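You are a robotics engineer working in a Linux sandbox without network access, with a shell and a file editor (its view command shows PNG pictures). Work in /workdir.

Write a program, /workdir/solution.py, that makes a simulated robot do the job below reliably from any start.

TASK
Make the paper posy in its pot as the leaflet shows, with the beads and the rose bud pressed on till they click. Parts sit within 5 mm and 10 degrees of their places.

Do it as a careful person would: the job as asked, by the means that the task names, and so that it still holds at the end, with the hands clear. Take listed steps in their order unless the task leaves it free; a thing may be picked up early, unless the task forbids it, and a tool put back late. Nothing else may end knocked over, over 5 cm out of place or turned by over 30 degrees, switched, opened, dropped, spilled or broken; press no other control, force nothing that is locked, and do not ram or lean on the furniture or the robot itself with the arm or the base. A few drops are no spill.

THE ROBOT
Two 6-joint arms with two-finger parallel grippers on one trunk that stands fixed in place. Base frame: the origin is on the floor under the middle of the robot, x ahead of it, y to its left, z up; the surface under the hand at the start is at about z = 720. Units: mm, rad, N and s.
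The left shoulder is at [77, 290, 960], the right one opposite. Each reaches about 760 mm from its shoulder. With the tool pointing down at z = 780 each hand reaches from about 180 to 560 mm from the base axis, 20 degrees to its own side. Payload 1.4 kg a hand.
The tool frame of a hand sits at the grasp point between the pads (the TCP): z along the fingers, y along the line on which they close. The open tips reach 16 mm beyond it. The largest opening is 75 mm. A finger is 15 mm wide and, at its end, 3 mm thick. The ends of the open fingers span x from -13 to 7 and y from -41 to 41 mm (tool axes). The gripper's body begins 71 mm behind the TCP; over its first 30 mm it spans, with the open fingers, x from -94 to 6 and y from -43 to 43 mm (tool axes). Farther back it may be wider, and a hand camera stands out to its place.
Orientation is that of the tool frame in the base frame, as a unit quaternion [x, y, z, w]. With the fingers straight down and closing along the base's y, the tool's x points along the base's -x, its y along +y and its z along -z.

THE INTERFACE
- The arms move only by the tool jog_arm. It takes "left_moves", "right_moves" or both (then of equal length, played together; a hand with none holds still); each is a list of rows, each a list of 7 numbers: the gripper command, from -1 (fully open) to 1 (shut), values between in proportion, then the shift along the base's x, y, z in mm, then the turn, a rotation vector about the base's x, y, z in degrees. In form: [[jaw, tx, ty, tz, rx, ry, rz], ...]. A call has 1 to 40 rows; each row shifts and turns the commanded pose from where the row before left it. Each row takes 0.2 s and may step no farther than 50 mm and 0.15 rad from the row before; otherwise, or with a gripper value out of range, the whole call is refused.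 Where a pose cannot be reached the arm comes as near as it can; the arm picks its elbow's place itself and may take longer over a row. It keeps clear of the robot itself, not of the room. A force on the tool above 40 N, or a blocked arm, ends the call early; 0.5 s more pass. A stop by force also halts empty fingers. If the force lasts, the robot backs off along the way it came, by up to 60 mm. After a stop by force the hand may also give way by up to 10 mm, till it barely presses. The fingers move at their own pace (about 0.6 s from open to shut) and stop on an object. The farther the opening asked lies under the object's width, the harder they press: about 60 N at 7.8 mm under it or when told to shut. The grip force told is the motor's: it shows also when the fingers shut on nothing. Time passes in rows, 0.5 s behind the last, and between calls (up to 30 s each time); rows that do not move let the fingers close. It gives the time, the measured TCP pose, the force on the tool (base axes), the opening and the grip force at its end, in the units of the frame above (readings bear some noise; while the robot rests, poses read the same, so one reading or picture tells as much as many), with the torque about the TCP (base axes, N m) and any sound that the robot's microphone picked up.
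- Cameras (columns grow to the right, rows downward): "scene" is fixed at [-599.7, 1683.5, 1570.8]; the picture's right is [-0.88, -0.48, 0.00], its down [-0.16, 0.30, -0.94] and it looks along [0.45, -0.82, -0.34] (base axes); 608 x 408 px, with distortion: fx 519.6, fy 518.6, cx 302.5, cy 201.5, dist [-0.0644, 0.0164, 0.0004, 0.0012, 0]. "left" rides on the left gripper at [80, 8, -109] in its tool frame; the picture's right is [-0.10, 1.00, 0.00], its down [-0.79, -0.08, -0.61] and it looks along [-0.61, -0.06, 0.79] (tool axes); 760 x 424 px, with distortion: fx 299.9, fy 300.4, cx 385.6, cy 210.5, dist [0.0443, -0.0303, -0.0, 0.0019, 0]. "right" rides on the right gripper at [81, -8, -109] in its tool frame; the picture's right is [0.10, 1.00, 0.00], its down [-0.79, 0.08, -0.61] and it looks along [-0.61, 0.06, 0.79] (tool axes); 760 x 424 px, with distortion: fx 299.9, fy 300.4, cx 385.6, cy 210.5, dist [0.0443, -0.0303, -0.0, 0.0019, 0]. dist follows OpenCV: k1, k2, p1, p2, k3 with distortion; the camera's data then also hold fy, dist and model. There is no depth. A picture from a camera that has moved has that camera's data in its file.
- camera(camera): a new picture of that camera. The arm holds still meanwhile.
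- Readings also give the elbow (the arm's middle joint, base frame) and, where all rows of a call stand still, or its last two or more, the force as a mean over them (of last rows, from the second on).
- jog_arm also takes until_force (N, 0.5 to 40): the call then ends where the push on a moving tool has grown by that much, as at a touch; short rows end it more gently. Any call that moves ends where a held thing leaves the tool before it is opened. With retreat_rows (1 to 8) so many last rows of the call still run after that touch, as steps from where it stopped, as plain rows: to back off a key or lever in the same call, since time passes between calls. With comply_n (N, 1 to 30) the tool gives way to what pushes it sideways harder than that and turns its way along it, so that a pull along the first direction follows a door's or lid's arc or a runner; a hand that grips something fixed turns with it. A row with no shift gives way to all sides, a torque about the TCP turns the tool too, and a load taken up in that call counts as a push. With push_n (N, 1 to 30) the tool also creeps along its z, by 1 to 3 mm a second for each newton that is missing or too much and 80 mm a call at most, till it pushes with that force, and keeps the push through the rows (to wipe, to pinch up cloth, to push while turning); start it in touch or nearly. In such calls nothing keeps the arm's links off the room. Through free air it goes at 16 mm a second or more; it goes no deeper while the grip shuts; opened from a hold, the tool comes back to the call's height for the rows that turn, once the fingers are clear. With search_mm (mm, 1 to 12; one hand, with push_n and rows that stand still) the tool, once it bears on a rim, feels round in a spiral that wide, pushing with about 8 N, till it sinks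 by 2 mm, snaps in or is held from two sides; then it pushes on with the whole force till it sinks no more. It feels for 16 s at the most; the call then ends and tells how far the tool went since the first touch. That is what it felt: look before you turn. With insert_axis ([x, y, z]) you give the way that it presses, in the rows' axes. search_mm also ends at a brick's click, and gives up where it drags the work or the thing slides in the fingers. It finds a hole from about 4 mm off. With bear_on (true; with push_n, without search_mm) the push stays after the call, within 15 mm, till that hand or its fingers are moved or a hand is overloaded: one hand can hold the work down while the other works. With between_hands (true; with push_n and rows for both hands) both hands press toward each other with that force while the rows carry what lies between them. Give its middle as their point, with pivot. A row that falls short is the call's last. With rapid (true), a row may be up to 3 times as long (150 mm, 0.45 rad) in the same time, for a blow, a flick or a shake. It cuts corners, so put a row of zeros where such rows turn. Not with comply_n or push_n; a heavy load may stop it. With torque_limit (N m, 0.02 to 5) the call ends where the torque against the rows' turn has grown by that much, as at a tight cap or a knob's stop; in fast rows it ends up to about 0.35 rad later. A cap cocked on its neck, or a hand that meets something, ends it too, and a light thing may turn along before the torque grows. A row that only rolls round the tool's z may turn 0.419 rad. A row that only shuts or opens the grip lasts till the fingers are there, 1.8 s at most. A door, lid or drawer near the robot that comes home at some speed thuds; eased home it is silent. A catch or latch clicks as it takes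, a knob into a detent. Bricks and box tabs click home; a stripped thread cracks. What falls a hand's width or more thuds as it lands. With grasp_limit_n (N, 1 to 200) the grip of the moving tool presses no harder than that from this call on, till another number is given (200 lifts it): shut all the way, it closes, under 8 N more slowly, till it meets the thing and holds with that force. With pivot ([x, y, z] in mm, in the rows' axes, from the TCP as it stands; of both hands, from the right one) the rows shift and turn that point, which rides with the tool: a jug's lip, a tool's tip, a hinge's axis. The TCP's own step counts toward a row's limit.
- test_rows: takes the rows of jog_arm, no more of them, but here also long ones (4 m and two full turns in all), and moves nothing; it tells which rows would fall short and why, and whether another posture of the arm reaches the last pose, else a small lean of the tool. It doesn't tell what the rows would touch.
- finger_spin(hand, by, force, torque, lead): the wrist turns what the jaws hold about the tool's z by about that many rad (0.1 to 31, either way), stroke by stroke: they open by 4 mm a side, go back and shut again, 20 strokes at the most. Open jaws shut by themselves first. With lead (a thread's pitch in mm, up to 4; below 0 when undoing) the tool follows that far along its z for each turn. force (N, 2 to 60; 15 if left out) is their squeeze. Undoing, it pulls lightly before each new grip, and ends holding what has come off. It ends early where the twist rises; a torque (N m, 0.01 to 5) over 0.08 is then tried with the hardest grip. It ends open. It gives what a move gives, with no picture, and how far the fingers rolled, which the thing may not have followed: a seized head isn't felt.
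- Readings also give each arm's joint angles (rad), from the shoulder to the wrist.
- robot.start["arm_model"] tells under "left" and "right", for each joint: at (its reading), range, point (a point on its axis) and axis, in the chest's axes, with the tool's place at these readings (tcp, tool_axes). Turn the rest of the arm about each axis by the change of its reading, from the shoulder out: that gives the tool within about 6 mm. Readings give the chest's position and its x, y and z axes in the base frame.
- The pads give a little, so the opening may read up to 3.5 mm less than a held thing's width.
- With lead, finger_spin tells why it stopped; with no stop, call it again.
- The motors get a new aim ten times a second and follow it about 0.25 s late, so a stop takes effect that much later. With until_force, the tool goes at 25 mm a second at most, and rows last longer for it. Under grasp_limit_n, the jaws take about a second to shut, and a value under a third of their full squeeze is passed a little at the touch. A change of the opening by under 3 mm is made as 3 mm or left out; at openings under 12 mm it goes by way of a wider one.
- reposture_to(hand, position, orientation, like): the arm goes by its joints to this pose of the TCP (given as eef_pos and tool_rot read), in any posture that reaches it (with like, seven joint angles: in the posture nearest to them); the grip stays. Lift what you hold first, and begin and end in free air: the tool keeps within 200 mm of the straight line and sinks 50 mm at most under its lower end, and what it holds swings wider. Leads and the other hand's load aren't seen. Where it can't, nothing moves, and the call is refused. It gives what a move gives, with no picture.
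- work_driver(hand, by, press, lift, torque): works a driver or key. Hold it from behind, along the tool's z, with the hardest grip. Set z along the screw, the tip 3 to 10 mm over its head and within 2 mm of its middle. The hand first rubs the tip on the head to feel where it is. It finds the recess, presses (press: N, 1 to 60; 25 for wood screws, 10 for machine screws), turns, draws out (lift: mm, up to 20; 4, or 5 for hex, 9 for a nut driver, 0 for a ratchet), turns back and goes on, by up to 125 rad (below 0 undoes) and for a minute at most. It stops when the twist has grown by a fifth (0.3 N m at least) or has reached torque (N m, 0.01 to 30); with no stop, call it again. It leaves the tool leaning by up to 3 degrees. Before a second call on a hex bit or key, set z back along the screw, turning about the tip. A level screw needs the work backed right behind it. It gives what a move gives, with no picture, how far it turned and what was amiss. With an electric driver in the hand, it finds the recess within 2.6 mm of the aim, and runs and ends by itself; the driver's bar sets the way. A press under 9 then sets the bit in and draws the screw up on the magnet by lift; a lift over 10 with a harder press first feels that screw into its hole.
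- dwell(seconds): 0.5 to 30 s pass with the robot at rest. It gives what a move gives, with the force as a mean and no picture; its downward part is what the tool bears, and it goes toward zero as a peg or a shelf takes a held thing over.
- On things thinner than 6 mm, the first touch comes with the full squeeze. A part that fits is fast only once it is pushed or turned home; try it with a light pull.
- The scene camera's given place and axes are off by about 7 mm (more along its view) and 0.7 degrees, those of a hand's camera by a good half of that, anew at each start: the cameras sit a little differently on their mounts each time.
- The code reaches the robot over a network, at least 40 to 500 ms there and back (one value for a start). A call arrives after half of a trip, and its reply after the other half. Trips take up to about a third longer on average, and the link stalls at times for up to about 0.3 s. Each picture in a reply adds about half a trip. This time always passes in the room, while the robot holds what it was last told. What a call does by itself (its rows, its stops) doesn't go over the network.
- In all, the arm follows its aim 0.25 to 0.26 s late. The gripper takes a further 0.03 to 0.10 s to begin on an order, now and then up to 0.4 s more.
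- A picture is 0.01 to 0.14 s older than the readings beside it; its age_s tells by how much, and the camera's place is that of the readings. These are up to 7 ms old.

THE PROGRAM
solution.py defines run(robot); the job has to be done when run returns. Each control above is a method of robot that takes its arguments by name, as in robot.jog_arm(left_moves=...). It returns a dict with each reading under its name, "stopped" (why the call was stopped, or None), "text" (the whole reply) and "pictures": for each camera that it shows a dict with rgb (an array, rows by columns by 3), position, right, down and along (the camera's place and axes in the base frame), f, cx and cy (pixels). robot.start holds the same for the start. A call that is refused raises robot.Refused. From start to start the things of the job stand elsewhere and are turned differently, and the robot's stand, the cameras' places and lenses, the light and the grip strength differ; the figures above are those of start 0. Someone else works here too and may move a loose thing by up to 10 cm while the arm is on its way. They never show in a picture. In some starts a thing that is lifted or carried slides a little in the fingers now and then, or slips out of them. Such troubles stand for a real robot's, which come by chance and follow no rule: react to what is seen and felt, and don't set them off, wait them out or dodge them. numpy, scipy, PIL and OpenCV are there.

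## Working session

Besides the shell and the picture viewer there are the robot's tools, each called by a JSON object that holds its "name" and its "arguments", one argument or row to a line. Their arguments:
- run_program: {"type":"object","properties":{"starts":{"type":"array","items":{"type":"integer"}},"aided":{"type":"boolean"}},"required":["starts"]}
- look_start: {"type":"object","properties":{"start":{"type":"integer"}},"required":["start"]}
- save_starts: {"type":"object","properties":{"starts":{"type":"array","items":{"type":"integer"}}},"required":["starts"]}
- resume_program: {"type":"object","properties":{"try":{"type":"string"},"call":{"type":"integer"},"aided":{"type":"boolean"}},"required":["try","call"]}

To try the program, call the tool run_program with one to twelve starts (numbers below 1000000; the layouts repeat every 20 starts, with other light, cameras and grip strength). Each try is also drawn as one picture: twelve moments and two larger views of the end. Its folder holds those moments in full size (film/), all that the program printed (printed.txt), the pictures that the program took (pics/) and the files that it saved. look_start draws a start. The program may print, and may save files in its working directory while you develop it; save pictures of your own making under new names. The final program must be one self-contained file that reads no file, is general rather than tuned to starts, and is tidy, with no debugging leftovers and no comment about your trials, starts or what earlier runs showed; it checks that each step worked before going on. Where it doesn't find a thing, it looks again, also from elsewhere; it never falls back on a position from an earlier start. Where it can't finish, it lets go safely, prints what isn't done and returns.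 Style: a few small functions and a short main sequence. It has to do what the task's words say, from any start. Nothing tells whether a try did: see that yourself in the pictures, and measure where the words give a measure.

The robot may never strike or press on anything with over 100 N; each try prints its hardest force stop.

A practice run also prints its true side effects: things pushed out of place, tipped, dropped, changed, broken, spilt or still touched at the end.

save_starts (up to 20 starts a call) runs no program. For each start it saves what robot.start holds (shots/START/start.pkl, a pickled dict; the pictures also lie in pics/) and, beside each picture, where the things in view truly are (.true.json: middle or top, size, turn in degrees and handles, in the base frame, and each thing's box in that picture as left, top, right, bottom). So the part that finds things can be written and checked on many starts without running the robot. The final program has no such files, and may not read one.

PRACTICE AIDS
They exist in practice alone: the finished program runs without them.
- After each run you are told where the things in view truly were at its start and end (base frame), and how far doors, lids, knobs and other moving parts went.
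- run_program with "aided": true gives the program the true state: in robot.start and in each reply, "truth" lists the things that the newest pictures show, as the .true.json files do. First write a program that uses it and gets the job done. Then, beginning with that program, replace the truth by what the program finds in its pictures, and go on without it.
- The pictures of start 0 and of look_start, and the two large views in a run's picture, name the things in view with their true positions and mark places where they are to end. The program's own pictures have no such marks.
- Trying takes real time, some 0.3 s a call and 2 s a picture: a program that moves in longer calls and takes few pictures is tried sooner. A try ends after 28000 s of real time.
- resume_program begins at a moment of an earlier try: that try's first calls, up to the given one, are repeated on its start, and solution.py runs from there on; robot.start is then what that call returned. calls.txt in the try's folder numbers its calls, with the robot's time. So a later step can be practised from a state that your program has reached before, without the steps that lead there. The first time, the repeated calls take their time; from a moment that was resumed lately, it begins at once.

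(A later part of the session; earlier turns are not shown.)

View /workdir/view/a.png

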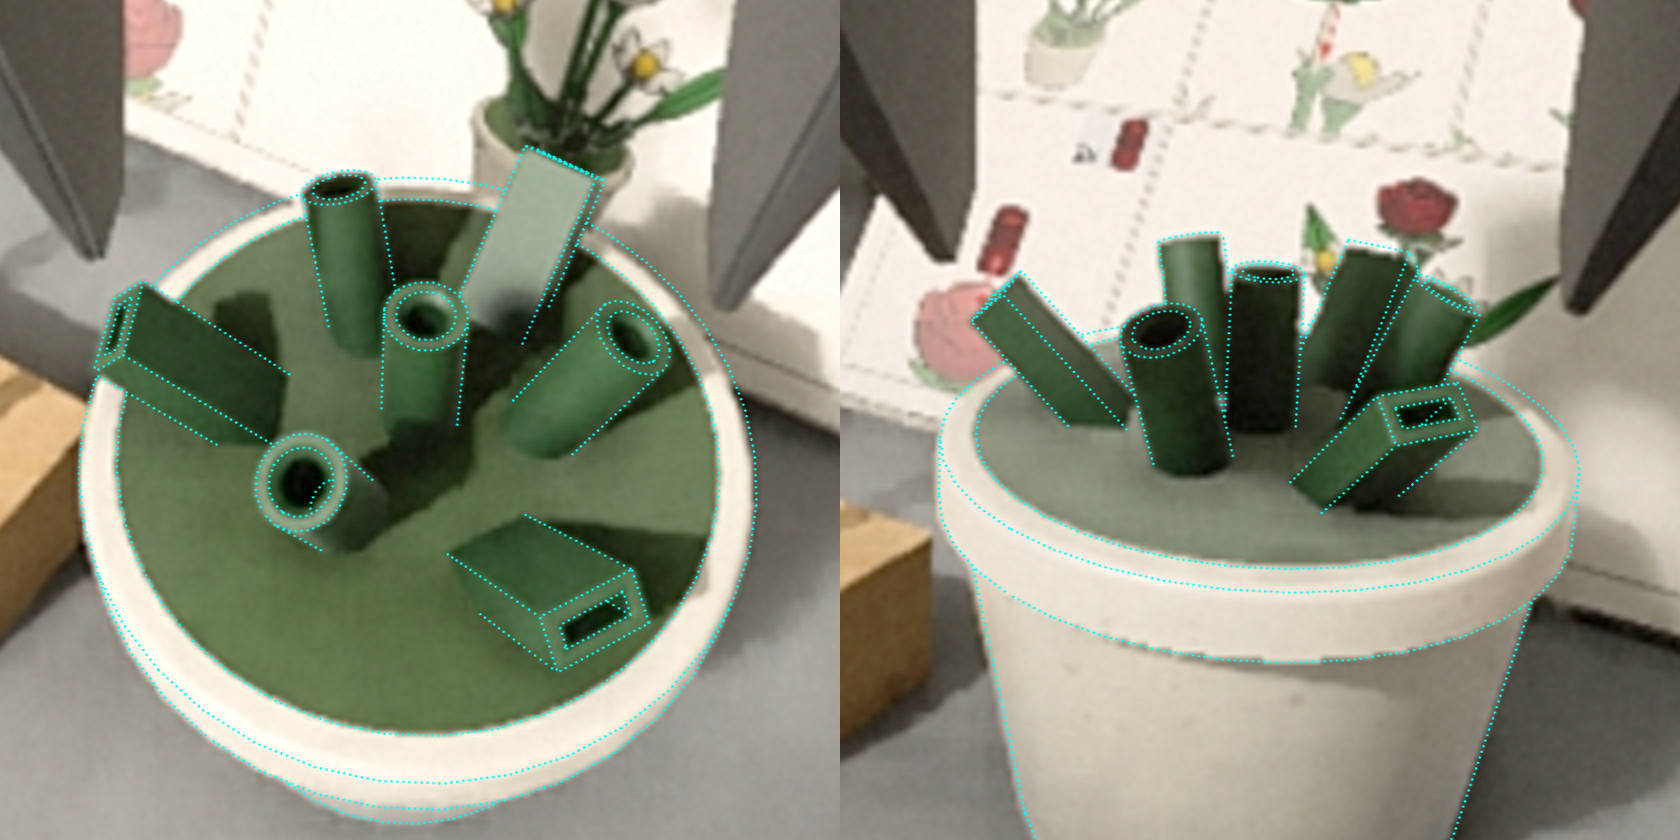

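```bash
cd /workdir; ls -la . dev dev/src tools data view runs | head -120
```

```text
.:
total 48
drwxr-xr-x 10 agent agent 4096 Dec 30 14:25 .
drwxr-xr-x 22 root  root  4096 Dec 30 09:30 ..
drwxr-xr-x  2 agent agent 4096 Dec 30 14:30 data
drwxr-xr-x  3 agent agent 4096 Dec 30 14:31 dev
drwxr-xr-x  2 agent agent 4096 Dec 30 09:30 pics
drwxr-xr-x 12 agent agent 4096 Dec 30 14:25 runs
drwxr-xr-x 22 agent agent 4096 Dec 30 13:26 shots
-rw-r--r--  1 agent agent 3578 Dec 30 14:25 solution.py
drwxr-xr-x  3 agent agent 4096 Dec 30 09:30 start0
drwxr-xr-x  2 agent agent 4096 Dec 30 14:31 tools
drwxr-xr-x  2 agent agent 4096 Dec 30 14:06 view

data:
total 753200
drwxr-xr-x  2 agent agent      4096 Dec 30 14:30 .
drwxr-xr-x 10 agent agent      4096 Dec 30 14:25 ..
-rw-r--r--  1 agent agent 147149750 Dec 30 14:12 ba0.pkl
-rw-r--r--  1 agent agent 119856546 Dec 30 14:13 ba1.pkl
-rw-r--r--  1 agent agent 118612547 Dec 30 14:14 ba2.pkl
-rw-r--r--  1 agent agent      5807 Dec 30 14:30 cal0.pkl
-rw-r--r--  1 agent agent 147158570 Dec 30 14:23 kba0.pkl
-rw-r--r--  1 agent agent 119849538 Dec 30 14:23 kba1.pkl
-rw-r--r--  1 agent agent 118615859 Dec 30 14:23 kba2.pkl

dev:
total 36
drwxr-xr-x  3 agent agent 4096 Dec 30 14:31 .
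drwxr-xr-x 10 agent agent 4096 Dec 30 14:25 ..
-rw-r--r--  1 agent agent 2410 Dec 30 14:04 base0.py
-rw-r--r--  1 agent agent 1284 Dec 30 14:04 e1.py
-rw-r--r--  1 agent agent 1408 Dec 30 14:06 e2.py
-rw-r--r--  1 agent agent 1144 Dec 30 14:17 e3.py
-rw-r--r--  1 agent agent 1133 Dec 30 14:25 e4.py
-rw-r--r--  1 agent agent 1349 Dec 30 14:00 kin0.py
drwxr-xr-x  2 agent agent 4096 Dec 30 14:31 src

dev/src:
total 28
drwxr-xr-x 2 agent agent  4096 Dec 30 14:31 .
drwxr-xr-x 3 agent agent  4096 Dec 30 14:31 ..
-rw-r--r-- 1 agent agent  1540 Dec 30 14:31 a_geometry.py
-rw-r--r-- 1 agent agent  2822 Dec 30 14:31 b_shapes.py
-rw-r--r-- 1 agent agent 10010 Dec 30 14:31 c_vision.py

runs:
total 48
drwxr-xr-x 12 agent agent 4096 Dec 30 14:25 .
drwxr-xr-x 10 agent agent 4096 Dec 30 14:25 ..
drwxr-xr-x  3 agent agent 4096 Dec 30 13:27 002_start1
drwxr-xr-x  4 agent agent 4096 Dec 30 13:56 003_start0
drwxr-xr-x  4 agent agent 4096 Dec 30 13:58 004_start0
drwxr-xr-x  4 agent agent 4096 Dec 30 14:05 005_start0
drwxr-xr-x  4 agent agent 4096 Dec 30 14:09 006_start0
drwxr-xr-x  4 agent agent 4096 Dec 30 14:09 006_start1
drwxr-xr-x  4 agent agent 4096 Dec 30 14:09 006_start2
drwxr-xr-x  4 agent agent 4096 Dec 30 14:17 007_start0
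drwxr-xr-x  4 agent agent 4096 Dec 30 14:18 008_start3
drwxr-xr-x  4 agent agent 4096 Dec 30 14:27 009_start0

tools:
total 56
drwxr-xr-x  2 agent agent 4096 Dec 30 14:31 .
drwxr-xr-x 10 agent agent 4096 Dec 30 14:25 ..
-rw-r--r--  1 agent agent 1325 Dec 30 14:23 anch.py
-rw-r--r--  1 agent agent 4900 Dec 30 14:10 ba.py
-rw-r--r--  1 agent agent 3033 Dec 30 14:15 fitm.py
-rw-r--r--  1 agent agent  931 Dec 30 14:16 fric.py
-rw-r--r--  1 agent agent 4295 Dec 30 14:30 geo.py
-rw-r--r--  1 agent agent 4061 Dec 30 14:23 kba.py
-rw-r--r--  1 agent agent 1093 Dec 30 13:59 kincheck.py
-rw-r--r--  1 agent agent 2007 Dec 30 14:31 sf.py
-rw-r--r--  1 agent agent  578 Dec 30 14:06 sheet.py
-rw-r--r--  1 agent agent  742 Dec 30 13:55 survey.py

view:
total 26800
drwxr-xr-x  2 agent agent    4096 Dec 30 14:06 .
drwxr-xr-x 10 agent agent    4096 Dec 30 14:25 ..
-rw-r--r--  1 agent agent 1265743 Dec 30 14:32 a.png
-rw-r--r--  1 agent agent 4188905 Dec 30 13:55 all_left0.png
-rw-r--r--  1 agent agent 4347704 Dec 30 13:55 all_left1.png
-rw-r--r--  1 agent agent 4058218 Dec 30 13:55 all_right0.png
-rw-r--r--  1 agent agent 3763738 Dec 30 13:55 all_right1.png
-rw-r--r--  1 agent agent 3740728 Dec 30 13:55 all_scene0.png
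-rw-r--r--  1 agent agent 3655763 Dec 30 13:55 all_scene1.png
-rw-r--r--  1 agent agent 2398408 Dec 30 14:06 b.png
```

```bash
cd /workdir; cat dev/src/*.py; cat dev/kin0.py
```

```text
"""Makes the paper posy of the leaflet: three leaves, three stems with a flower and a bead each, and the rose."""
import itertools

import cv2
import numpy as np
from scipy.spatial import cKDTree
from scipy.spatial.transform import Rotation

DEG = np.pi / 180
X, Y, Z = np.eye(3)


# ---------------------------------------------------------------- poses (4 x 4 matrices, mm)

def unit(v):
    return v / np.maximum(np.linalg.norm(v, axis=-1, keepdims=True), 1e-12)


def pose(place=(0, 0, 0), axes=None):
    t = np.eye(4)
    t[:3, 3] = place
    if axes is not None:
        t[:3, :3] = axes
    return t


def shift(x=0.0, y=0.0, z=0.0):
    return pose((x, y, z))


def turn(vector):
    """A turn about the origin by a rotation vector (rad)."""
    return pose(axes=cv2.Rodrigues(np.asarray(vector, float))[0])


def about(axis, degrees):
    return turn(axis * degrees * DEG)


def inverse(t):
    return pose(-t[:3, :3].T @ t[:3, 3], t[:3, :3].T)


def carry(t, points):
    return np.asarray(points) @ t[:3, :3].T + t[:3, 3]


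def nudge(t, twist):
    """The pose shifted by twist[:3] and turned about its own origin by twist[3:], both in the outer axes."""
    return pose(t[:3, 3] + twist[:3], turn(twist[3:])[:3, :3] @ t[:3, :3])


def twist_between(a, b):
    return np.r_[b[:3, 3] - a[:3, 3], Rotation.from_matrix(b[:3, :3] @ a[:3, :3].T).as_rotvec()]


def angle_between(u, v):
    return np.arccos(np.clip(unit(u) @ unit(v), -1, 1)) / DEG


def ramp(value, low, high):
    return np.clip((value - low) / (high - low), 0, 1)


# ---------------------------------------------------------------- shapes

RED, GREEN, YELLOW, PALE, DARK = range(5)


class Shape:
    """A mesh of coloured pieces; each piece is a grid of points whose rows are closed loops."""

    def __init__(self, *pieces):
        self.corners = np.concatenate([grid.reshape(-1, 3) for grid, _ in pieces])
        faces, colours, first = [], [], 0
        for grid, colour in pieces:
            here = first + np.arange(grid.size // 3).reshape(grid.shape[:2])
            onward = np.roll(here, -1, 1)
            for triple in ((here[:-1], onward[:-1], onward[1:]), (here[:-1], onward[1:], here[1:])):
                faces.append(np.stack(triple, -1).reshape(-1, 3))
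                colours.append(np.repeat(np.broadcast_to(colour, len(grid) - 1), grid.shape[1]))
            first += here.size
        self.faces, self.colours = np.concatenate(faces), np.concatenate(colours)
        meeting = {}
        for number, face in enumerate(self.faces.tolist()):
            for edge in itertools.combinations(sorted(face), 2):
                meeting.setdefault(edge, []).append(number)
        self.edges = np.array(list(meeting))
        self.sides = np.array([(numbers[0], numbers[-1]) for numbers in meeting.values()])
        a, b, c = np.moveaxis(self.corners[self.faces], 1, 0)
        normals = unit(np.cross(b - a, c - a))
        one, other = self.sides.T
        self.sharp = ((one == other) | (self.colours[one] != self.colours[other])
                      | ((normals[one] * normals[other]).sum(1) < 0.65))

    def triangles(self, t):
        return carry(t, self.corners)[self.faces]


def lathe(profile, steps=20):
    """The grid of a profile of (radius, height) pairs, turned about z."""
    radius, height = np.array(profile, float).T
    angle = np.arange(steps) * 2 * np.pi / steps
    radius = np.maximum(radius, 0.01) * 2 / (1 + np.cos(np.pi / steps))
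    return np.dstack([np.outer(radius, np.cos(angle)), np.outer(radius, np.sin(angle)), np.outer(height, np.ones(steps))])


def boxes(sections):
    """The grid through rectangles given as (x from, x to, y from, y to, z)."""
    return np.array([[(a, c, z), (b, c, z), (b, d, z), (a, d, z)] for a, b, c, d, z in sections], float)


def petals(count, foot, bend, tip, notch, bluntness):
    """A bowl along the curve foot, bend, tip (radius, height), with its edge cut into petals down to notch."""
    across = np.tile([0, 0.25, 0.5, 0.75, 1, 0.75, 0.5, 0.25], count)
    s = np.linspace(0, 1, 5)[:, None, None] * (1 - (1 - notch) * across ** bluntness)[:, None]
    radius, height = np.moveaxis((1 - s) ** 2 * foot + 2 * s * (1 - s) * bend + s ** 2 * tip, -1, 0)
    angle = np.arange(len(across)) * 2 * np.pi / len(across)
    return np.dstack([radius * np.cos(angle), radius * np.sin(angle), height])


# ---------------------------------------------------------------- pictures

class View:
    """A picture with its lens, the pose of its camera and a soft map for each colour."""

    def __init__(self, picture, camera, jaws=None):
        self.lens = np.array([[picture["f"], 0, picture["cx"]],
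                              [0, picture.get("fy", picture["f"]), picture["cy"]], [0, 0, 1]])
        self.distortion = np.array(picture.get("dist", np.zeros(5)), float)
        self.camera = camera
        self.jaws = jaws
        self.raw = picture["rgb"]
        rgb = self.raw.astype(np.float32)
        coarse = rgb[::6, ::6].reshape(-1, 3) + 1
        self.rgb = rgb / np.median(coarse / coarse.mean(1, keepdims=True), axis=0)
        r, g, b = cv2.split(cv2.GaussianBlur(self.rgb, (0, 0), 0.6))
        total = r + g + b + 30
        self.maps = np.dstack([
            ramp((r - np.maximum(g, b)) / total, 0.14, 0.26),
            ramp((g - np.maximum(r, b)) / total, 0.015, 0.055),
            ramp((g - b) / total, 0.17, 0.25) * ramp((r - g) / total, -0.04, 0.0),
            ramp(np.minimum(np.minimum(r, g), b), 40, 200),
            1 - ramp(np.maximum(np.maximum(r, g), b), 50, 140)]).astype(np.float32)
        self.size = np.array(rgb.shape[1::-1])

    @property
    def eye(self):
        return self.camera[:3, 3]

    def depth(self, points):
        return (points - self.eye) @ self.camera[:3, 2]

    def project(self, points):
        p = (np.asarray(points) - self.eye) @ self.camera[:3, :3]
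        x, y = np.moveaxis(np.clip(p[..., :2] / np.maximum(p[..., 2:], 1), -1.7, 1.7), -1, 0)
        k1, k2, p1, p2, k3 = self.distortion
        s = x * x + y * y
        bulge = 1 + np.polyval([k3, k2, k1, 0], np.minimum(s, 2.5))
        bent = np.stack([x * bulge + 2 * p1 * x * y + p2 * (s + 2 * x * x),
                         y * bulge + 2 * p2 * x * y + p1 * (s + 2 * y * y)], -1)
        return bent * self.lens[[0, 1], [0, 1]] + self.lens[:2, 2]

    def slopes(self, pixels):
        """Where the pixels' rays cross the plane one unit before the camera."""
        pixels = np.asarray(pixels, float).reshape(-1, 1, 2)
        return cv2.undistortPointsIter(pixels, self.lens, self.distortion, None, None, (3, 12, 1e-6))[:, 0]

    def rays(self, pixels):
        slopes = self.slopes(pixels)
        return unit(np.c_[slopes, np.ones(len(slopes))] @ self.camera[:3, :3].T)

    def on_level(self, pixels, height):
        rays = self.rays(pixels)
        return self.eye + rays * ((height - self.eye[2]) / np.minimum(rays[:, 2:], -1e-3))

    def holds(self, pixels, border=2):
        return ((pixels > border) & (pixels < self.size - 1 - border)).all(-1)

    def sample(self, image, pixels):
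        grid = pixels.reshape(len(pixels), -1, 2).astype(np.float32)
        planes = [cv2.remap(plane, grid, None, cv2.INTER_LINEAR, borderMode=cv2.BORDER_REPLICATE)
                  for plane in cv2.split(image)]
        return np.stack(planes, -1).reshape(*pixels.shape[:-1], -1)


def cast(triangles, eye, rays):
    """Distance to the first triangle on each ray, and that triangle's number (-1 for none)."""
    a, b, c = np.moveaxis(triangles - eye, 1, 0)
    sides = np.stack([np.cross(b, c), np.cross(c, a), np.cross(a, b)])
    volume = (sides[0] * a).sum(1)
    sides = (sides / np.where(abs(volume) < 1e-6, 1e-6, volume)[:, None]).astype(np.float32)
    u, v, w = sides @ rays.T.astype(np.float32)
    nearness = (u + v + w) * ((u >= 0) & (v >= 0) & (w >= 0) & (abs(volume) >= 1e-6)[:, None])
    first = nearness.argmax(0)
    nearest = nearness[first, np.arange(len(rays))]
    return 1 / np.maximum(nearest, 1e-9), np.where(nearest > 0, first, -1)


def hidden(view, points, screens):
    """Tells the points that lie behind the view's own fingers or behind the given triangles."""
    blinds = [t for t in (view.jaws, *screens) if t is not None]
    if not blinds or not len(points):
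        return np.zeros(len(points), bool)
    reach = np.linalg.norm(points - view.eye, axis=1)
    return cast(np.concatenate(blinds), view.eye, unit(points - view.eye))[0] < reach


class Outline:
    """Points on those edges of a placed shape that a view shows, with the colours on either side."""

    def __init__(self, shape, corners, view, screens=(), spacing=2.5):
        triangles = corners[shape.faces]
        normals = np.cross(triangles[:, 1] - triangles[:, 0], triangles[:, 2] - triangles[:, 0])
        facing = (normals * (triangles[:, 0] - view.eye)).sum(1) > 0
        edges = shape.edges[shape.sharp | (facing[shape.sides[:, 0]] != facing[shape.sides[:, 1]])]
        ends = view.project(corners)[edges]
        lengths = np.linalg.norm(ends[:, 1] - ends[:, 0], axis=1) * view.holds(ends, -150).all(1)
        run = np.cumsum(lengths)
        marks = np.arange(spacing / 2, run[-1], spacing)
        which = np.searchsorted(run, marks)
        self.edges, self.share = edges[which], 1 - ((run[which] - marks) / lengths[which])[:, None]
        self.normal = unit(ends[which, 1] - ends[which, 0])[:, ::-1] * [1, -1]
        self.colours = np.zeros((len(marks), 2), int)
        self.view = view
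        self.keep(view.holds(self.pixels(corners), 3))
        if len(self.edges):
            self.keep(self.visible(shape, corners, screens))

    def visible(self, shape, corners, screens):
        points, pixels, count = self.points(corners), self.pixels(corners), len(self.edges)
        eye = self.view.eye
        reach = np.linalg.norm(points - eye, axis=1)
        beside = self.view.rays(np.r_[pixels - 1.2 * self.normal, pixels + 1.2 * self.normal])
        distance, face = cast(corners[shape.faces], eye, np.r_[beside, unit(points - eye)])
        self.colours = np.where(face >= 0, shape.colours[face], -1)[:2 * count].reshape(2, -1).T
        covered = hidden(self.view, eye + beside * np.tile(reach, 2)[:, None], screens).reshape(2, -1).any(0)
        return (distance[2 * count:] > reach - 0.8) & ~covered & (self.colours.max(1) >= 0)

    def keep(self, mask):
        self.edges, self.share = self.edges[mask], self.share[mask]
        self.normal, self.colours = self.normal[mask], self.colours[mask]

    def points(self, corners):
        return corners[self.edges[:, 0]] * (1 - self.share) + corners[self.edges[:, 1]] * self.share

    def pixels(self, corners):
        return self.view.project(self.points(corners))

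    def profile(self, corners, steps):
        """Across each point: how sharply the picture changes, and how well the change suits the colours."""
        across = self.pixels(corners)[:, None] + steps[:, None] * self.normal[:, None]
        along = (self.normal[:, ::-1] * [1, -1])[:, None]
        rgb = sum(self.view.sample(self.view.rgb, across + k * along) for k in (-1, 0, 1)) / 3
        change = np.linalg.norm(np.roll(rgb, -1, 1) - np.roll(rgb, 1, 1), axis=2)
        change = cv2.GaussianBlur(change, (5, 1), 0.9)
        maps = self.view.sample(self.view.maps, across)
        drop = np.roll(maps, 3, 1) - np.roll(maps, -3, 1)
        drop = np.dstack([drop, np.zeros(drop.shape[:2])])
        rows = np.arange(len(drop))
        suits = drop[rows, :, self.colours[:, 0]] - drop[rows, :, self.colours[:, 1]]
        suits = np.where((self.colours[:, 0] == self.colours[:, 1])[:, None], 0.45, np.clip(0.15 + 1.5 * suits, 0, 1))
        contrast = change / (rgb.mean(2) + 25)
        return change, suits * ramp(contrast, 0.02, 0.22)

    def search(self, corners, span):
        """Sets, for each point, where the picture's edge lies within span pixels and how sure that is."""
        steps = np.arange(-span - 1.5, span + 1.6, 0.5)
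        change, merit = self.profile(corners, steps)
        peak = (change >= np.roll(change, 1, 1)) & (change > np.roll(change, -1, 1)) & (abs(steps) <= span)
        best = (merit * peak * np.exp(-0.7 * (steps / span) ** 2)).argmax(1)
        rows = np.arange(len(best))
        before, top, after = (change[rows, (best + k) % len(steps)] for k in (-1, 0, 1))
        offset = steps[best] + 0.25 * np.clip((after - before) / np.maximum(2 * top - before - after, 1e-6), -1, 1)
        self.goal = (self.pixels(corners) * self.normal).sum(1) + offset
        self.weight = (merit * peak)[rows, best]

    def misfit(self, corners):
        return (self.pixels(corners) * self.normal).sum(1) - self.goal


class Fit:
    """Moves a shape's corners, place(x), onto the edges in the views; x starts at 0 and is about sigma at most."""

    def __init__(self, shape, place, sigma, views, spans=(5, 3, 2, 1.5), screens=(), start=None):
        sigma = np.asarray(sigma, float)
        self.x = np.zeros(len(sigma)) if start is None else np.array(start, float)
        self.support, self.count, self.spread = 0.0, 0, np.diag(sigma ** 2)
        for span in spans:
            corners = place(self.x)
            self.outlines = [o for o in (Outline(shape, corners, v, screens) for v in views) if len(o.edges)]
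            if not self.outlines:
                return
            for outline in self.outlines:
                outline.search(corners, span)
            self.settle(place, sigma, span)

    def settle(self, place, sigma, span):
        def misfit(x):
            corners = place(x)
            return np.concatenate([o.misfit(corners) for o in self.outlines])

        merit = np.concatenate([o.weight for o in self.outlines])
        error = misfit(self.x)
        slope = np.array([(misfit(self.x + d) - error) / d.sum() for d in np.diag(sigma * 1e-3)]).T
        step = np.zeros(len(sigma))
        for scale in np.geomspace(span, max(span / 4, 0.45), 6):
            weight = merit / (1 + ((error + slope @ step) / scale) ** 2) ** 2 / max(scale, 0.7) ** 2
            self.spread = np.linalg.inv(slope.T * weight @ slope + np.diag(sigma ** -2))
            step = -self.spread @ (slope.T * weight @ error + self.x / sigma ** 2)
        self.x = self.x + step
        self.count = len(merit)
        self.support = float((merit * (abs(error + slope @ step) < 0.9)).mean())
LO=np.array([-2.583,-1.536,0.035,-1.536,0.035,-2.059]);HI=np.array([3.019,2.059,3.054,1.536,3.107,2.059])
def Rx(a): c,s=np.cos(a),np.sin(a); return np.array([[1,0,0],[0,c,-s],[0,s,c]])
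def Ry(a): c,s=np.cos(a),np.sin(a); return np.array([[c,0,s],[0,1,0],[-s,0,c]])
def Rz(a): c,s=np.cos(a),np.sin(a); return np.array([[c,-s,0],[s,c,0],[0,0,1]])
DOWN=np.diag([-1.,1,-1])
def fk(h,q):
    g=1 if h=='right' else -1
    R=Rz(g*q[0]);p=np.array([60,-300*g,960.])+R@[20,0,0]
    R=R@Ry(q[1]);p=p+R@[0,0,264]
    R=R@Ry(q[2]-np.pi/2);p=p+R@[245,0,60]
    R=R@Ry(q[3]-np.pi/2);p=p+R@[0,0,-74]
    R=R@Rx(-g*(q[4]-np.pi/2))@Rz(-g*q[5])@DOWN
    return p+R@[44,0,166.3],R
def ik(h,p,R):
    g=1 if h=='right' else -1
    c=np.asarray(p)-R@[44,0,166.3]-[60,-300*g,960.]
    a=np.arctan2(c[1],c[0]);M=Rz(-a)@R@DOWN
    b=np.arcsin(np.clip(-M[1,2],-1,1));t=np.arctan2(M[0,2],M[2,2]);r=np.arctan2(M[1,0],M[1,1])
    x=np.hypot(c[0],c[1])-20+74*np.sin(t);z=c[2]+74*np.cos(t);d=np.hypot(x,z);f=np.hypot(245,60)
    k=(264**2+d*d-f*f)/(2*264*d);e=(264**2+f*f-d*d)/(2*264*f)
    if abs(k)>1 or abs(e)>1: return None
    q1=np.arctan2(x,z)-np.arccos(k);q2=np.pi-np.arccos(e)+np.arctan2(60,245)
    return np.array([g*a,q1,q2,t+np.pi-q1-q2,np.pi/2-g*b,-g*r])
def margin(h,p,R):
    q=ik(h,p,R)
    return -9 if q is None else min((q-LO).min(),(HI-q).min(),q[2]-0.45)
```

```bash
cd /workdir; cat tools/sf.py tools/geo.py; cat /tmp/p.py; cat dev/base0.py
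```

```text
import sys,glob;sys.path.insert(0,'/workdir/tools')
import geo,pickle
for f in ['a_geometry','b_shapes','c_vision']: exec(open(f'/workdir/dev/src/{f}.py').read())
np.set_printoptions(precision=2,suppress=True,linewidth=200)
def finger(w,side):
    S=[(-6,6,0,2.5,16),(-21,7.5,0,6.5,0),(-28,8,0,8.5,-10),(-49,9,0,20,-36),(-90,9,0,25,-52),(-90,9,0,25,-72)]
    g=boxes(S);g[...,1]=(g[...,1]+w/2)*side;return g
def jaws(w): return Shape((finger(w,1),DARK),(finger(w,-1),DARK),(boxes([(-94,6,-45,45,-62),(-94,6,-45,45,-85)]),DARK))
def mk(v,w=75):
    return View(v['p'],pose(v['Ck'],v['Rk']),jaws(w).triangles(pose(v['pt'],v['Rt'])))
def overlay(view,shape,corners,half,s,gain=1.3,screens=(),c=None):
    c=view.project(corners.mean(0)) if c is None else view.project(c);x0,y0=np.round(c-half).astype(int)
    M=np.array([[s,0,-x0*s+(s-1)/2],[0,s,-y0*s+(s-1)/2]],float)
    im=cv2.warpAffine(view.raw,M,(int(2*half*s),)*2,flags=cv2.INTER_CUBIC);im=(255*(im/255.)**(1/gain)).astype(np.uint8)
    if shape is not None:
        o=Outline(shape,corners,view,screens,spacing=1.5)
        if len(o.edges):
          for p in o.pixels(corners)@M[:,:2].T+M[:,2]: cv2.circle(im,tuple(np.round(p*16).astype(int)),10,(0,255,255) ,-1,cv2.LINE_AA,4)
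    return im[::-1,::-1]
def shapefit(build,P,views,spans=(5,3,2,2,1.5,1.5)):
    names=list(P);x0=np.array([P[k][0] for k in names],float);sg=np.array([P[k][1] for k in names],float)
    def pieces(x): return build(type('P',(),dict(zip(names,x0+x))))
    sh=Shape(*pieces(0*x0));place=lambda x:np.concatenate([g.reshape(-1,3) for g,_ in pieces(x)])
    f=Fit(sh,place,sg,views,spans)
    print(' '.join(f'{k}={a:.2f}({b:.2f})' for k,a,b in zip(names,x0+f.x,np.sqrt(np.diag(f.spread)))),'support',round(f.support,2),f.count)
    return sh,place(f.x),dict(zip(names,x0+f.x))
def seeing(W,c,dmax): return [w for w in W if w.holds(w.project(np.array(c,float)),15) and np.linalg.norm(w.eye-c)<dmax and w.depth(np.array(c,float))>40 and not hidden(w,np.array([c],float),())[0]]
import sys;sys.path.insert(0,'/workdir/tools')
from kba import *
from PIL import Image
def proj(v,X):
    P=(np.asarray(X,float).reshape(-1,3)-v['Ck'])@v['Rk']
    return cv2.projectPoints(P,np.zeros(3),np.zeros(3),*Kd(v['p']))[0][:,0]
def ray(v,px):
    n=cv2.undistortPointsIter(np.array(px,float).reshape(-1,1,2),*Kd(v['p']),None,None,(3,30,1e-9))[:,0]
    d=np.c_[n,np.ones(len(n))]@v['Rk'].T;return d/np.linalg.norm(d,axis=1)[:,None]
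def ortho(v,o,ex,ey,w,h,s):
    # picture of the plane through o
    u,t=np.meshgrid((np.arange(int(w*s))+.5)/s-w/2,(np.arange(int(h*s))+.5)/s-h/2)
    px=proj(v,np.array(o)+u[...,None]*np.array(ex)-t[...,None]*np.array(ey)).reshape(*u.shape,2).astype(np.float32)
    return cv2.remap(v['p']['rgb'],px[...,0],px[...,1],cv2.INTER_CUBIC)
def zoom(v,X,half,s,lines=(),gain=1):
    c=proj(v,X)[0];x0,y0=np.round(c-half).astype(int)
    M=np.array([[s,0,-x0*s+(s-1)/2],[0,s,-y0*s+(s-1)/2]],float)
    im=cv2.warpAffine(v['p']['rgb'],M,(int(2*half*s),)*2,flags=cv2.INTER_CUBIC)
    if gain!=1: im=(255*(im/255.)**(1/gain)).astype(np.uint8)
    for L in lines:
        p=proj(v,L)@M[:,:2].T+M[:,2]
        cv2.polylines(im,[np.round(p*16).astype(np.int32)],False,(255,0,255),1,cv2.LINE_AA,4)
    return im[::-1,::-1]
def grid(ims,cols,out='/workdir/view/a.png'):
    h=max(i.shape[0] for i in ims);w=max(i.shape[1] for i in ims);S=np.zeros((h*((len(ims)+cols-1)//cols),w*cols,3),np.uint8)
    for k,i in enumerate(ims): S[k//cols*h:k//cols*h+i.shape[0],k%cols*w:k%cols*w+i.shape[1]]=i
    Image.fromarray(S).save(out)
def frame(z,x=(1,0,0)):
    z=np.array(z,float)/np.linalg.norm(z);y=np.cross(z,x);y/=np.linalg.norm(y);return np.c_[np.cross(y,z),y,z]
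def circle(c,r,z=(0,0,1),n=48):
    F=frame(z,(1,0.01,0.02));a=np.linspace(0,2*np.pi,n+1);return np.array(c)+r*(np.outer(np.cos(a),F[:,0])+np.outer(np.sin(a),F[:,1]))
def tri(obs):
    A=0;b=0
    for v,p in obs:
        d=ray(v,p)[0];P=np.eye(3)-np.outer(d,d);A=A+P;b=b+P@v['Ck']
    x=np.linalg.solve(A,b);return x,max(np.linalg.norm(proj(v,x)[0]-p) for v,p in obs)
def getcal(s):
    import os
    f=f'/workdir/data/cal{s}.pkl'
    if not os.path.exists(f):
        V,X,ob,e=pickle.load(open(f'/workdir/data/ba{s}.pkl','rb'));x,_,_=kba(V,X,ob[e<2],['off','g','se'],show=False)
        M={h:(np.mean([v['R'].T@(v['p']['position']-v['tcp']) for v in V if v['h']==h],0),Rot.from_matrix([v['R'].T@camR(v['p']) for v in V if v['h']==h]).mean().as_matrix()) for h in('left','right')}
        pickle.dump((x,M),open(f,'wb'))
    return pickle.load(open(f,'rb'))
def true_pose(cal,h,tcp,R,cmd):
    x,M=cal;y=x[24*(h=='left'):][:24];q=ik(h,tcp,R);e=ik(h,*cmd)-q;D=np.pi/180
    p,Rt=fk(h,q+D*(y[6:12]+y[12:18]*grav(h,q)+y[18:24]*np.tanh(e/.002)))
    if h=='left':
        G=Rot.from_rotvec(D*x[-3:]).as_matrix();b0=np.array([60,300,960.]);p=G@(p-b0)+b0+x[-6:-3];Rt=G@Rt
    return p,Rt,p+Rt@(M[h][0]+y[:3]),Rt@Rot.from_rotvec(D*y[3:6]).as_matrix()@M[h][1]
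def loadcal(run,s):
    cal=getcal(s);L=pickle.load(open(f'/workdir/runs/{run}/log.pkl','rb'));V=[];cmd={}
    for r in L[1:]:
        if 'cmd' in r: cmd[r['cmd'][0]]=r['cmd'][1:]
        if 'state' in r:
            for h,p in r['pictures'].items():
                s=r['state'];T={g:true_pose(cal,g,np.array(s[g+'_eef_pos']),Rot.from_quat(s[g+'_tool_rot']).as_matrix(),cmd[g]) for g in cmd}
                V.append(dict(h=h,p=p,pt=T[h][0],Rt=T[h][1],Ck=T[h][2],Rk=T[h][3],T=T,s=s))
    return V
def intool(v,h):
    p,R=v['T'][h][:2];return dict(v,Ck=R.T@(v['Ck']-p),Rk=R.T@v['Rk'])
def ruled(im,w,h,s,o=(0,0),step=10,gain=1):
    im=np.ascontiguousarray((255*(im/255.)**(1/gain)).astype(np.uint8));ov=im.copy()
    for u in np.arange(np.ceil((o[0]-w/2)/step)*step,o[0]+w/2,step):
        x=int((u-o[0]+w/2)*s);cv2.line(ov,(x,0),(x,im.shape[0]),(0,255,255),1)
    for t in np.arange(np.ceil((o[1]-h/2)/step)*step,o[1]+h/2,step):
        y=int((h/2-(t-o[1]))*s);cv2.line(ov,(0,y),(im.shape[1],y),(0,255,255),1)
    im=cv2.addWeighted(im,.75,ov,.25,0)
    for u in np.arange(np.ceil((o[0]-w/2)/step/2)*step*2,o[0]+w/2,step*2): cv2.putText(im,f'{u:g}',(int((u-o[0]+w/2)*s)-6,10),0,.35,(255,0,255))
    for t in np.arange(np.ceil((o[1]-h/2)/step/2)*step*2,o[1]+h/2,step*2): cv2.putText(im,f'{t:g}',(0,int((h/2-(t-o[1]))*s)+4),0,.35,(255,0,255))
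    return im
exec(open('/workdir/tools/sf.py').read())
V=pickle.load(open('/workdir/data/kba0.pkl','rb'))[0]
W=[mk(v) for v in V]
def pot(p):
    T=shift(p.x,p.y,p.z)@about(Z,p.yaw)
    L=[(lathe([(p.rb,0),(p.ru,p.zu),(p.ro,p.zu),(p.ro,p.zr),(p.rf,p.zr),(0,p.zr)],40),[PALE]*4+[GREEN])]
    tube=lathe([(p.to,-30),(p.to,0),(p.ti,0),(p.ti,-20)],16)
    L.append((carry(shift(z=p.zc),tube),GREEN))
    rect=boxes([(-p.a,p.a,-p.b,p.b,-36),(-p.a,p.a,-p.b,p.b,0),(-p.ai,p.ai,-p.bi,p.bi,0),(-p.ai,p.ai,-p.bi,p.bi,-20)])
    for k in range(3):
        L.append((carry(about(Z,120*k)@shift(p.r1,0,p.z1)@about(Y,p.t1),tube),GREEN))
        L.append((carry(about(Z,120*k+60)@shift(p.r2,0,p.z2)@about(Y,p.t2),rect),GREEN))
    return [(carry(T,g),c) for g,c in L]
P=dict(x=(514.8,2),y=(-75,2),z=(714.5,2),yaw=(176.5,2),rb=(36,2),ru=(46,2),zu=(51,2),ro=(50,1),zr=(61,2),rf=(44,1),to=(6,1),ti=(3.5,1),zc=(85,.05),a=(4.5,1),b=(7,1),ai=(2,1),bi=(4.5,1),r1=(28.7,1),z1=(83.3,1),t1=(22,4),r2=(43.2,1),z2=(79,1),t2=(40,4))
vs=seeing(W,[515,-75,790],300);print(len(vs))
sh,c,_=shapefit(pot,P,vs)
sh,c,_=shapefit(pot,P,W[80:85])
geo.grid([overlay(W[i],sh,c,105,4,c=np.array([515,-75,775.])) for i in (80,82)],2)
import numpy as np, pickle, os, time
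from scipy.spatial.transform import Rotation as Rot
exec(open('/workdir/dev/kin0.py').read())
LOG=[]
def keep(r,**kw):
    d={k:v for k,v in r.items() if k!='pictures'}
    d['pictures']={c:{a:b for a,b in p.items()} for c,p in r.get('pictures',{}).items()}
    d.update(kw); LOG.append(d); return r
def dump(): pickle.dump(LOG,open('log.pkl','wb'))
def ori(yaw=0,pitch=0,roll=0):
    return Rz(np.radians(yaw))@Ry(-np.radians(pitch))@Rz(np.radians(roll))@DOWN
def aimpose(h,target,dist,yaw,pitch,up=0,roll=0):
    R=ori(yaw,pitch,roll); sg=-1 if h=='right' else 1
    c=np.array([81,8*sg,-109.]); al=np.array([-0.61,-0.06*sg,0.79]); dn=np.array([-0.79,-0.08*sg,-0.61])
    v=al*np.cos(np.radians(up))-dn*np.sin(np.radians(up))
    return np.array(target)-R@(c+v*dist),R
class Arm:
    def __init__(s,robot,hand):
        s.robot=robot;s.h=hand;s.r=robot.start;s.jaw=-1;s.sync()
    def sync(s):
        s.p=np.array(s.r[s.h+'_eef_pos']);s.R=Rot.from_quat(s.r[s.h+'_tool_rot']).as_matrix()
    def go(s,p,R=None,jaw=None,step=30,still=2,**kw):
        R=s.R if R is None else R
        if jaw is not None: s.jaw=jaw
        d=np.array(p,float)-s.p; w=Rot.from_matrix(R@s.R.T).as_rotvec()
        n=int(max(np.linalg.norm(d)/step,np.linalg.norm(w)/0.12))+1
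        m=min(margin(s.h,s.p+d*k/n,Rot.from_rotvec(w*k/n).as_matrix()@s.R) for k in range(1,n+1))
        if m<0.01:
            print('SKIP',s.h,np.round(p),m); return None
        rows=[[s.jaw,*(d/n),*np.degrees(w/n)]]*n+[[s.jaw,0,0,0,0,0,0]]*still
        for i in range(0,len(rows),40):
            r=s.robot.jog_arm(**{s.h+'_moves':[list(map(float,x)) for x in rows[i:i+40]]},**kw)
            if r['stopped']: break
        s.p=np.array(p,float);s.R=R;s.r=r
        keep(r,cmd=(s.h,s.p.copy(),R))
        e=np.array(r[s.h+'_eef_pos'])-s.p; a=np.degrees(Rot.from_matrix(Rot.from_quat(r[s.h+'_tool_rot']).as_matrix()@R.T).as_rotvec())
        print(s.h,np.round(s.p),'err',np.round(e,1),np.round(a,2),'F',r[s.h+'_force'],'w',r[s.h+'_width'],r['stopped'] or '', 'OUT' if 'out of reach' in r['text'] else '')
        if r['stopped'] or 'out of reach' in r['text']: s.sync()
        return r
    def look(s,**kw): return keep(s.robot.camera(camera=s.h),state=s.r and {k:v for k,v in s.r.items() if k not in('pictures','text')},**kw)
    def aim(s,*a,**k):
        if s.go(*aimpose(s.h,*a,**k)) is not None: s.look()
```

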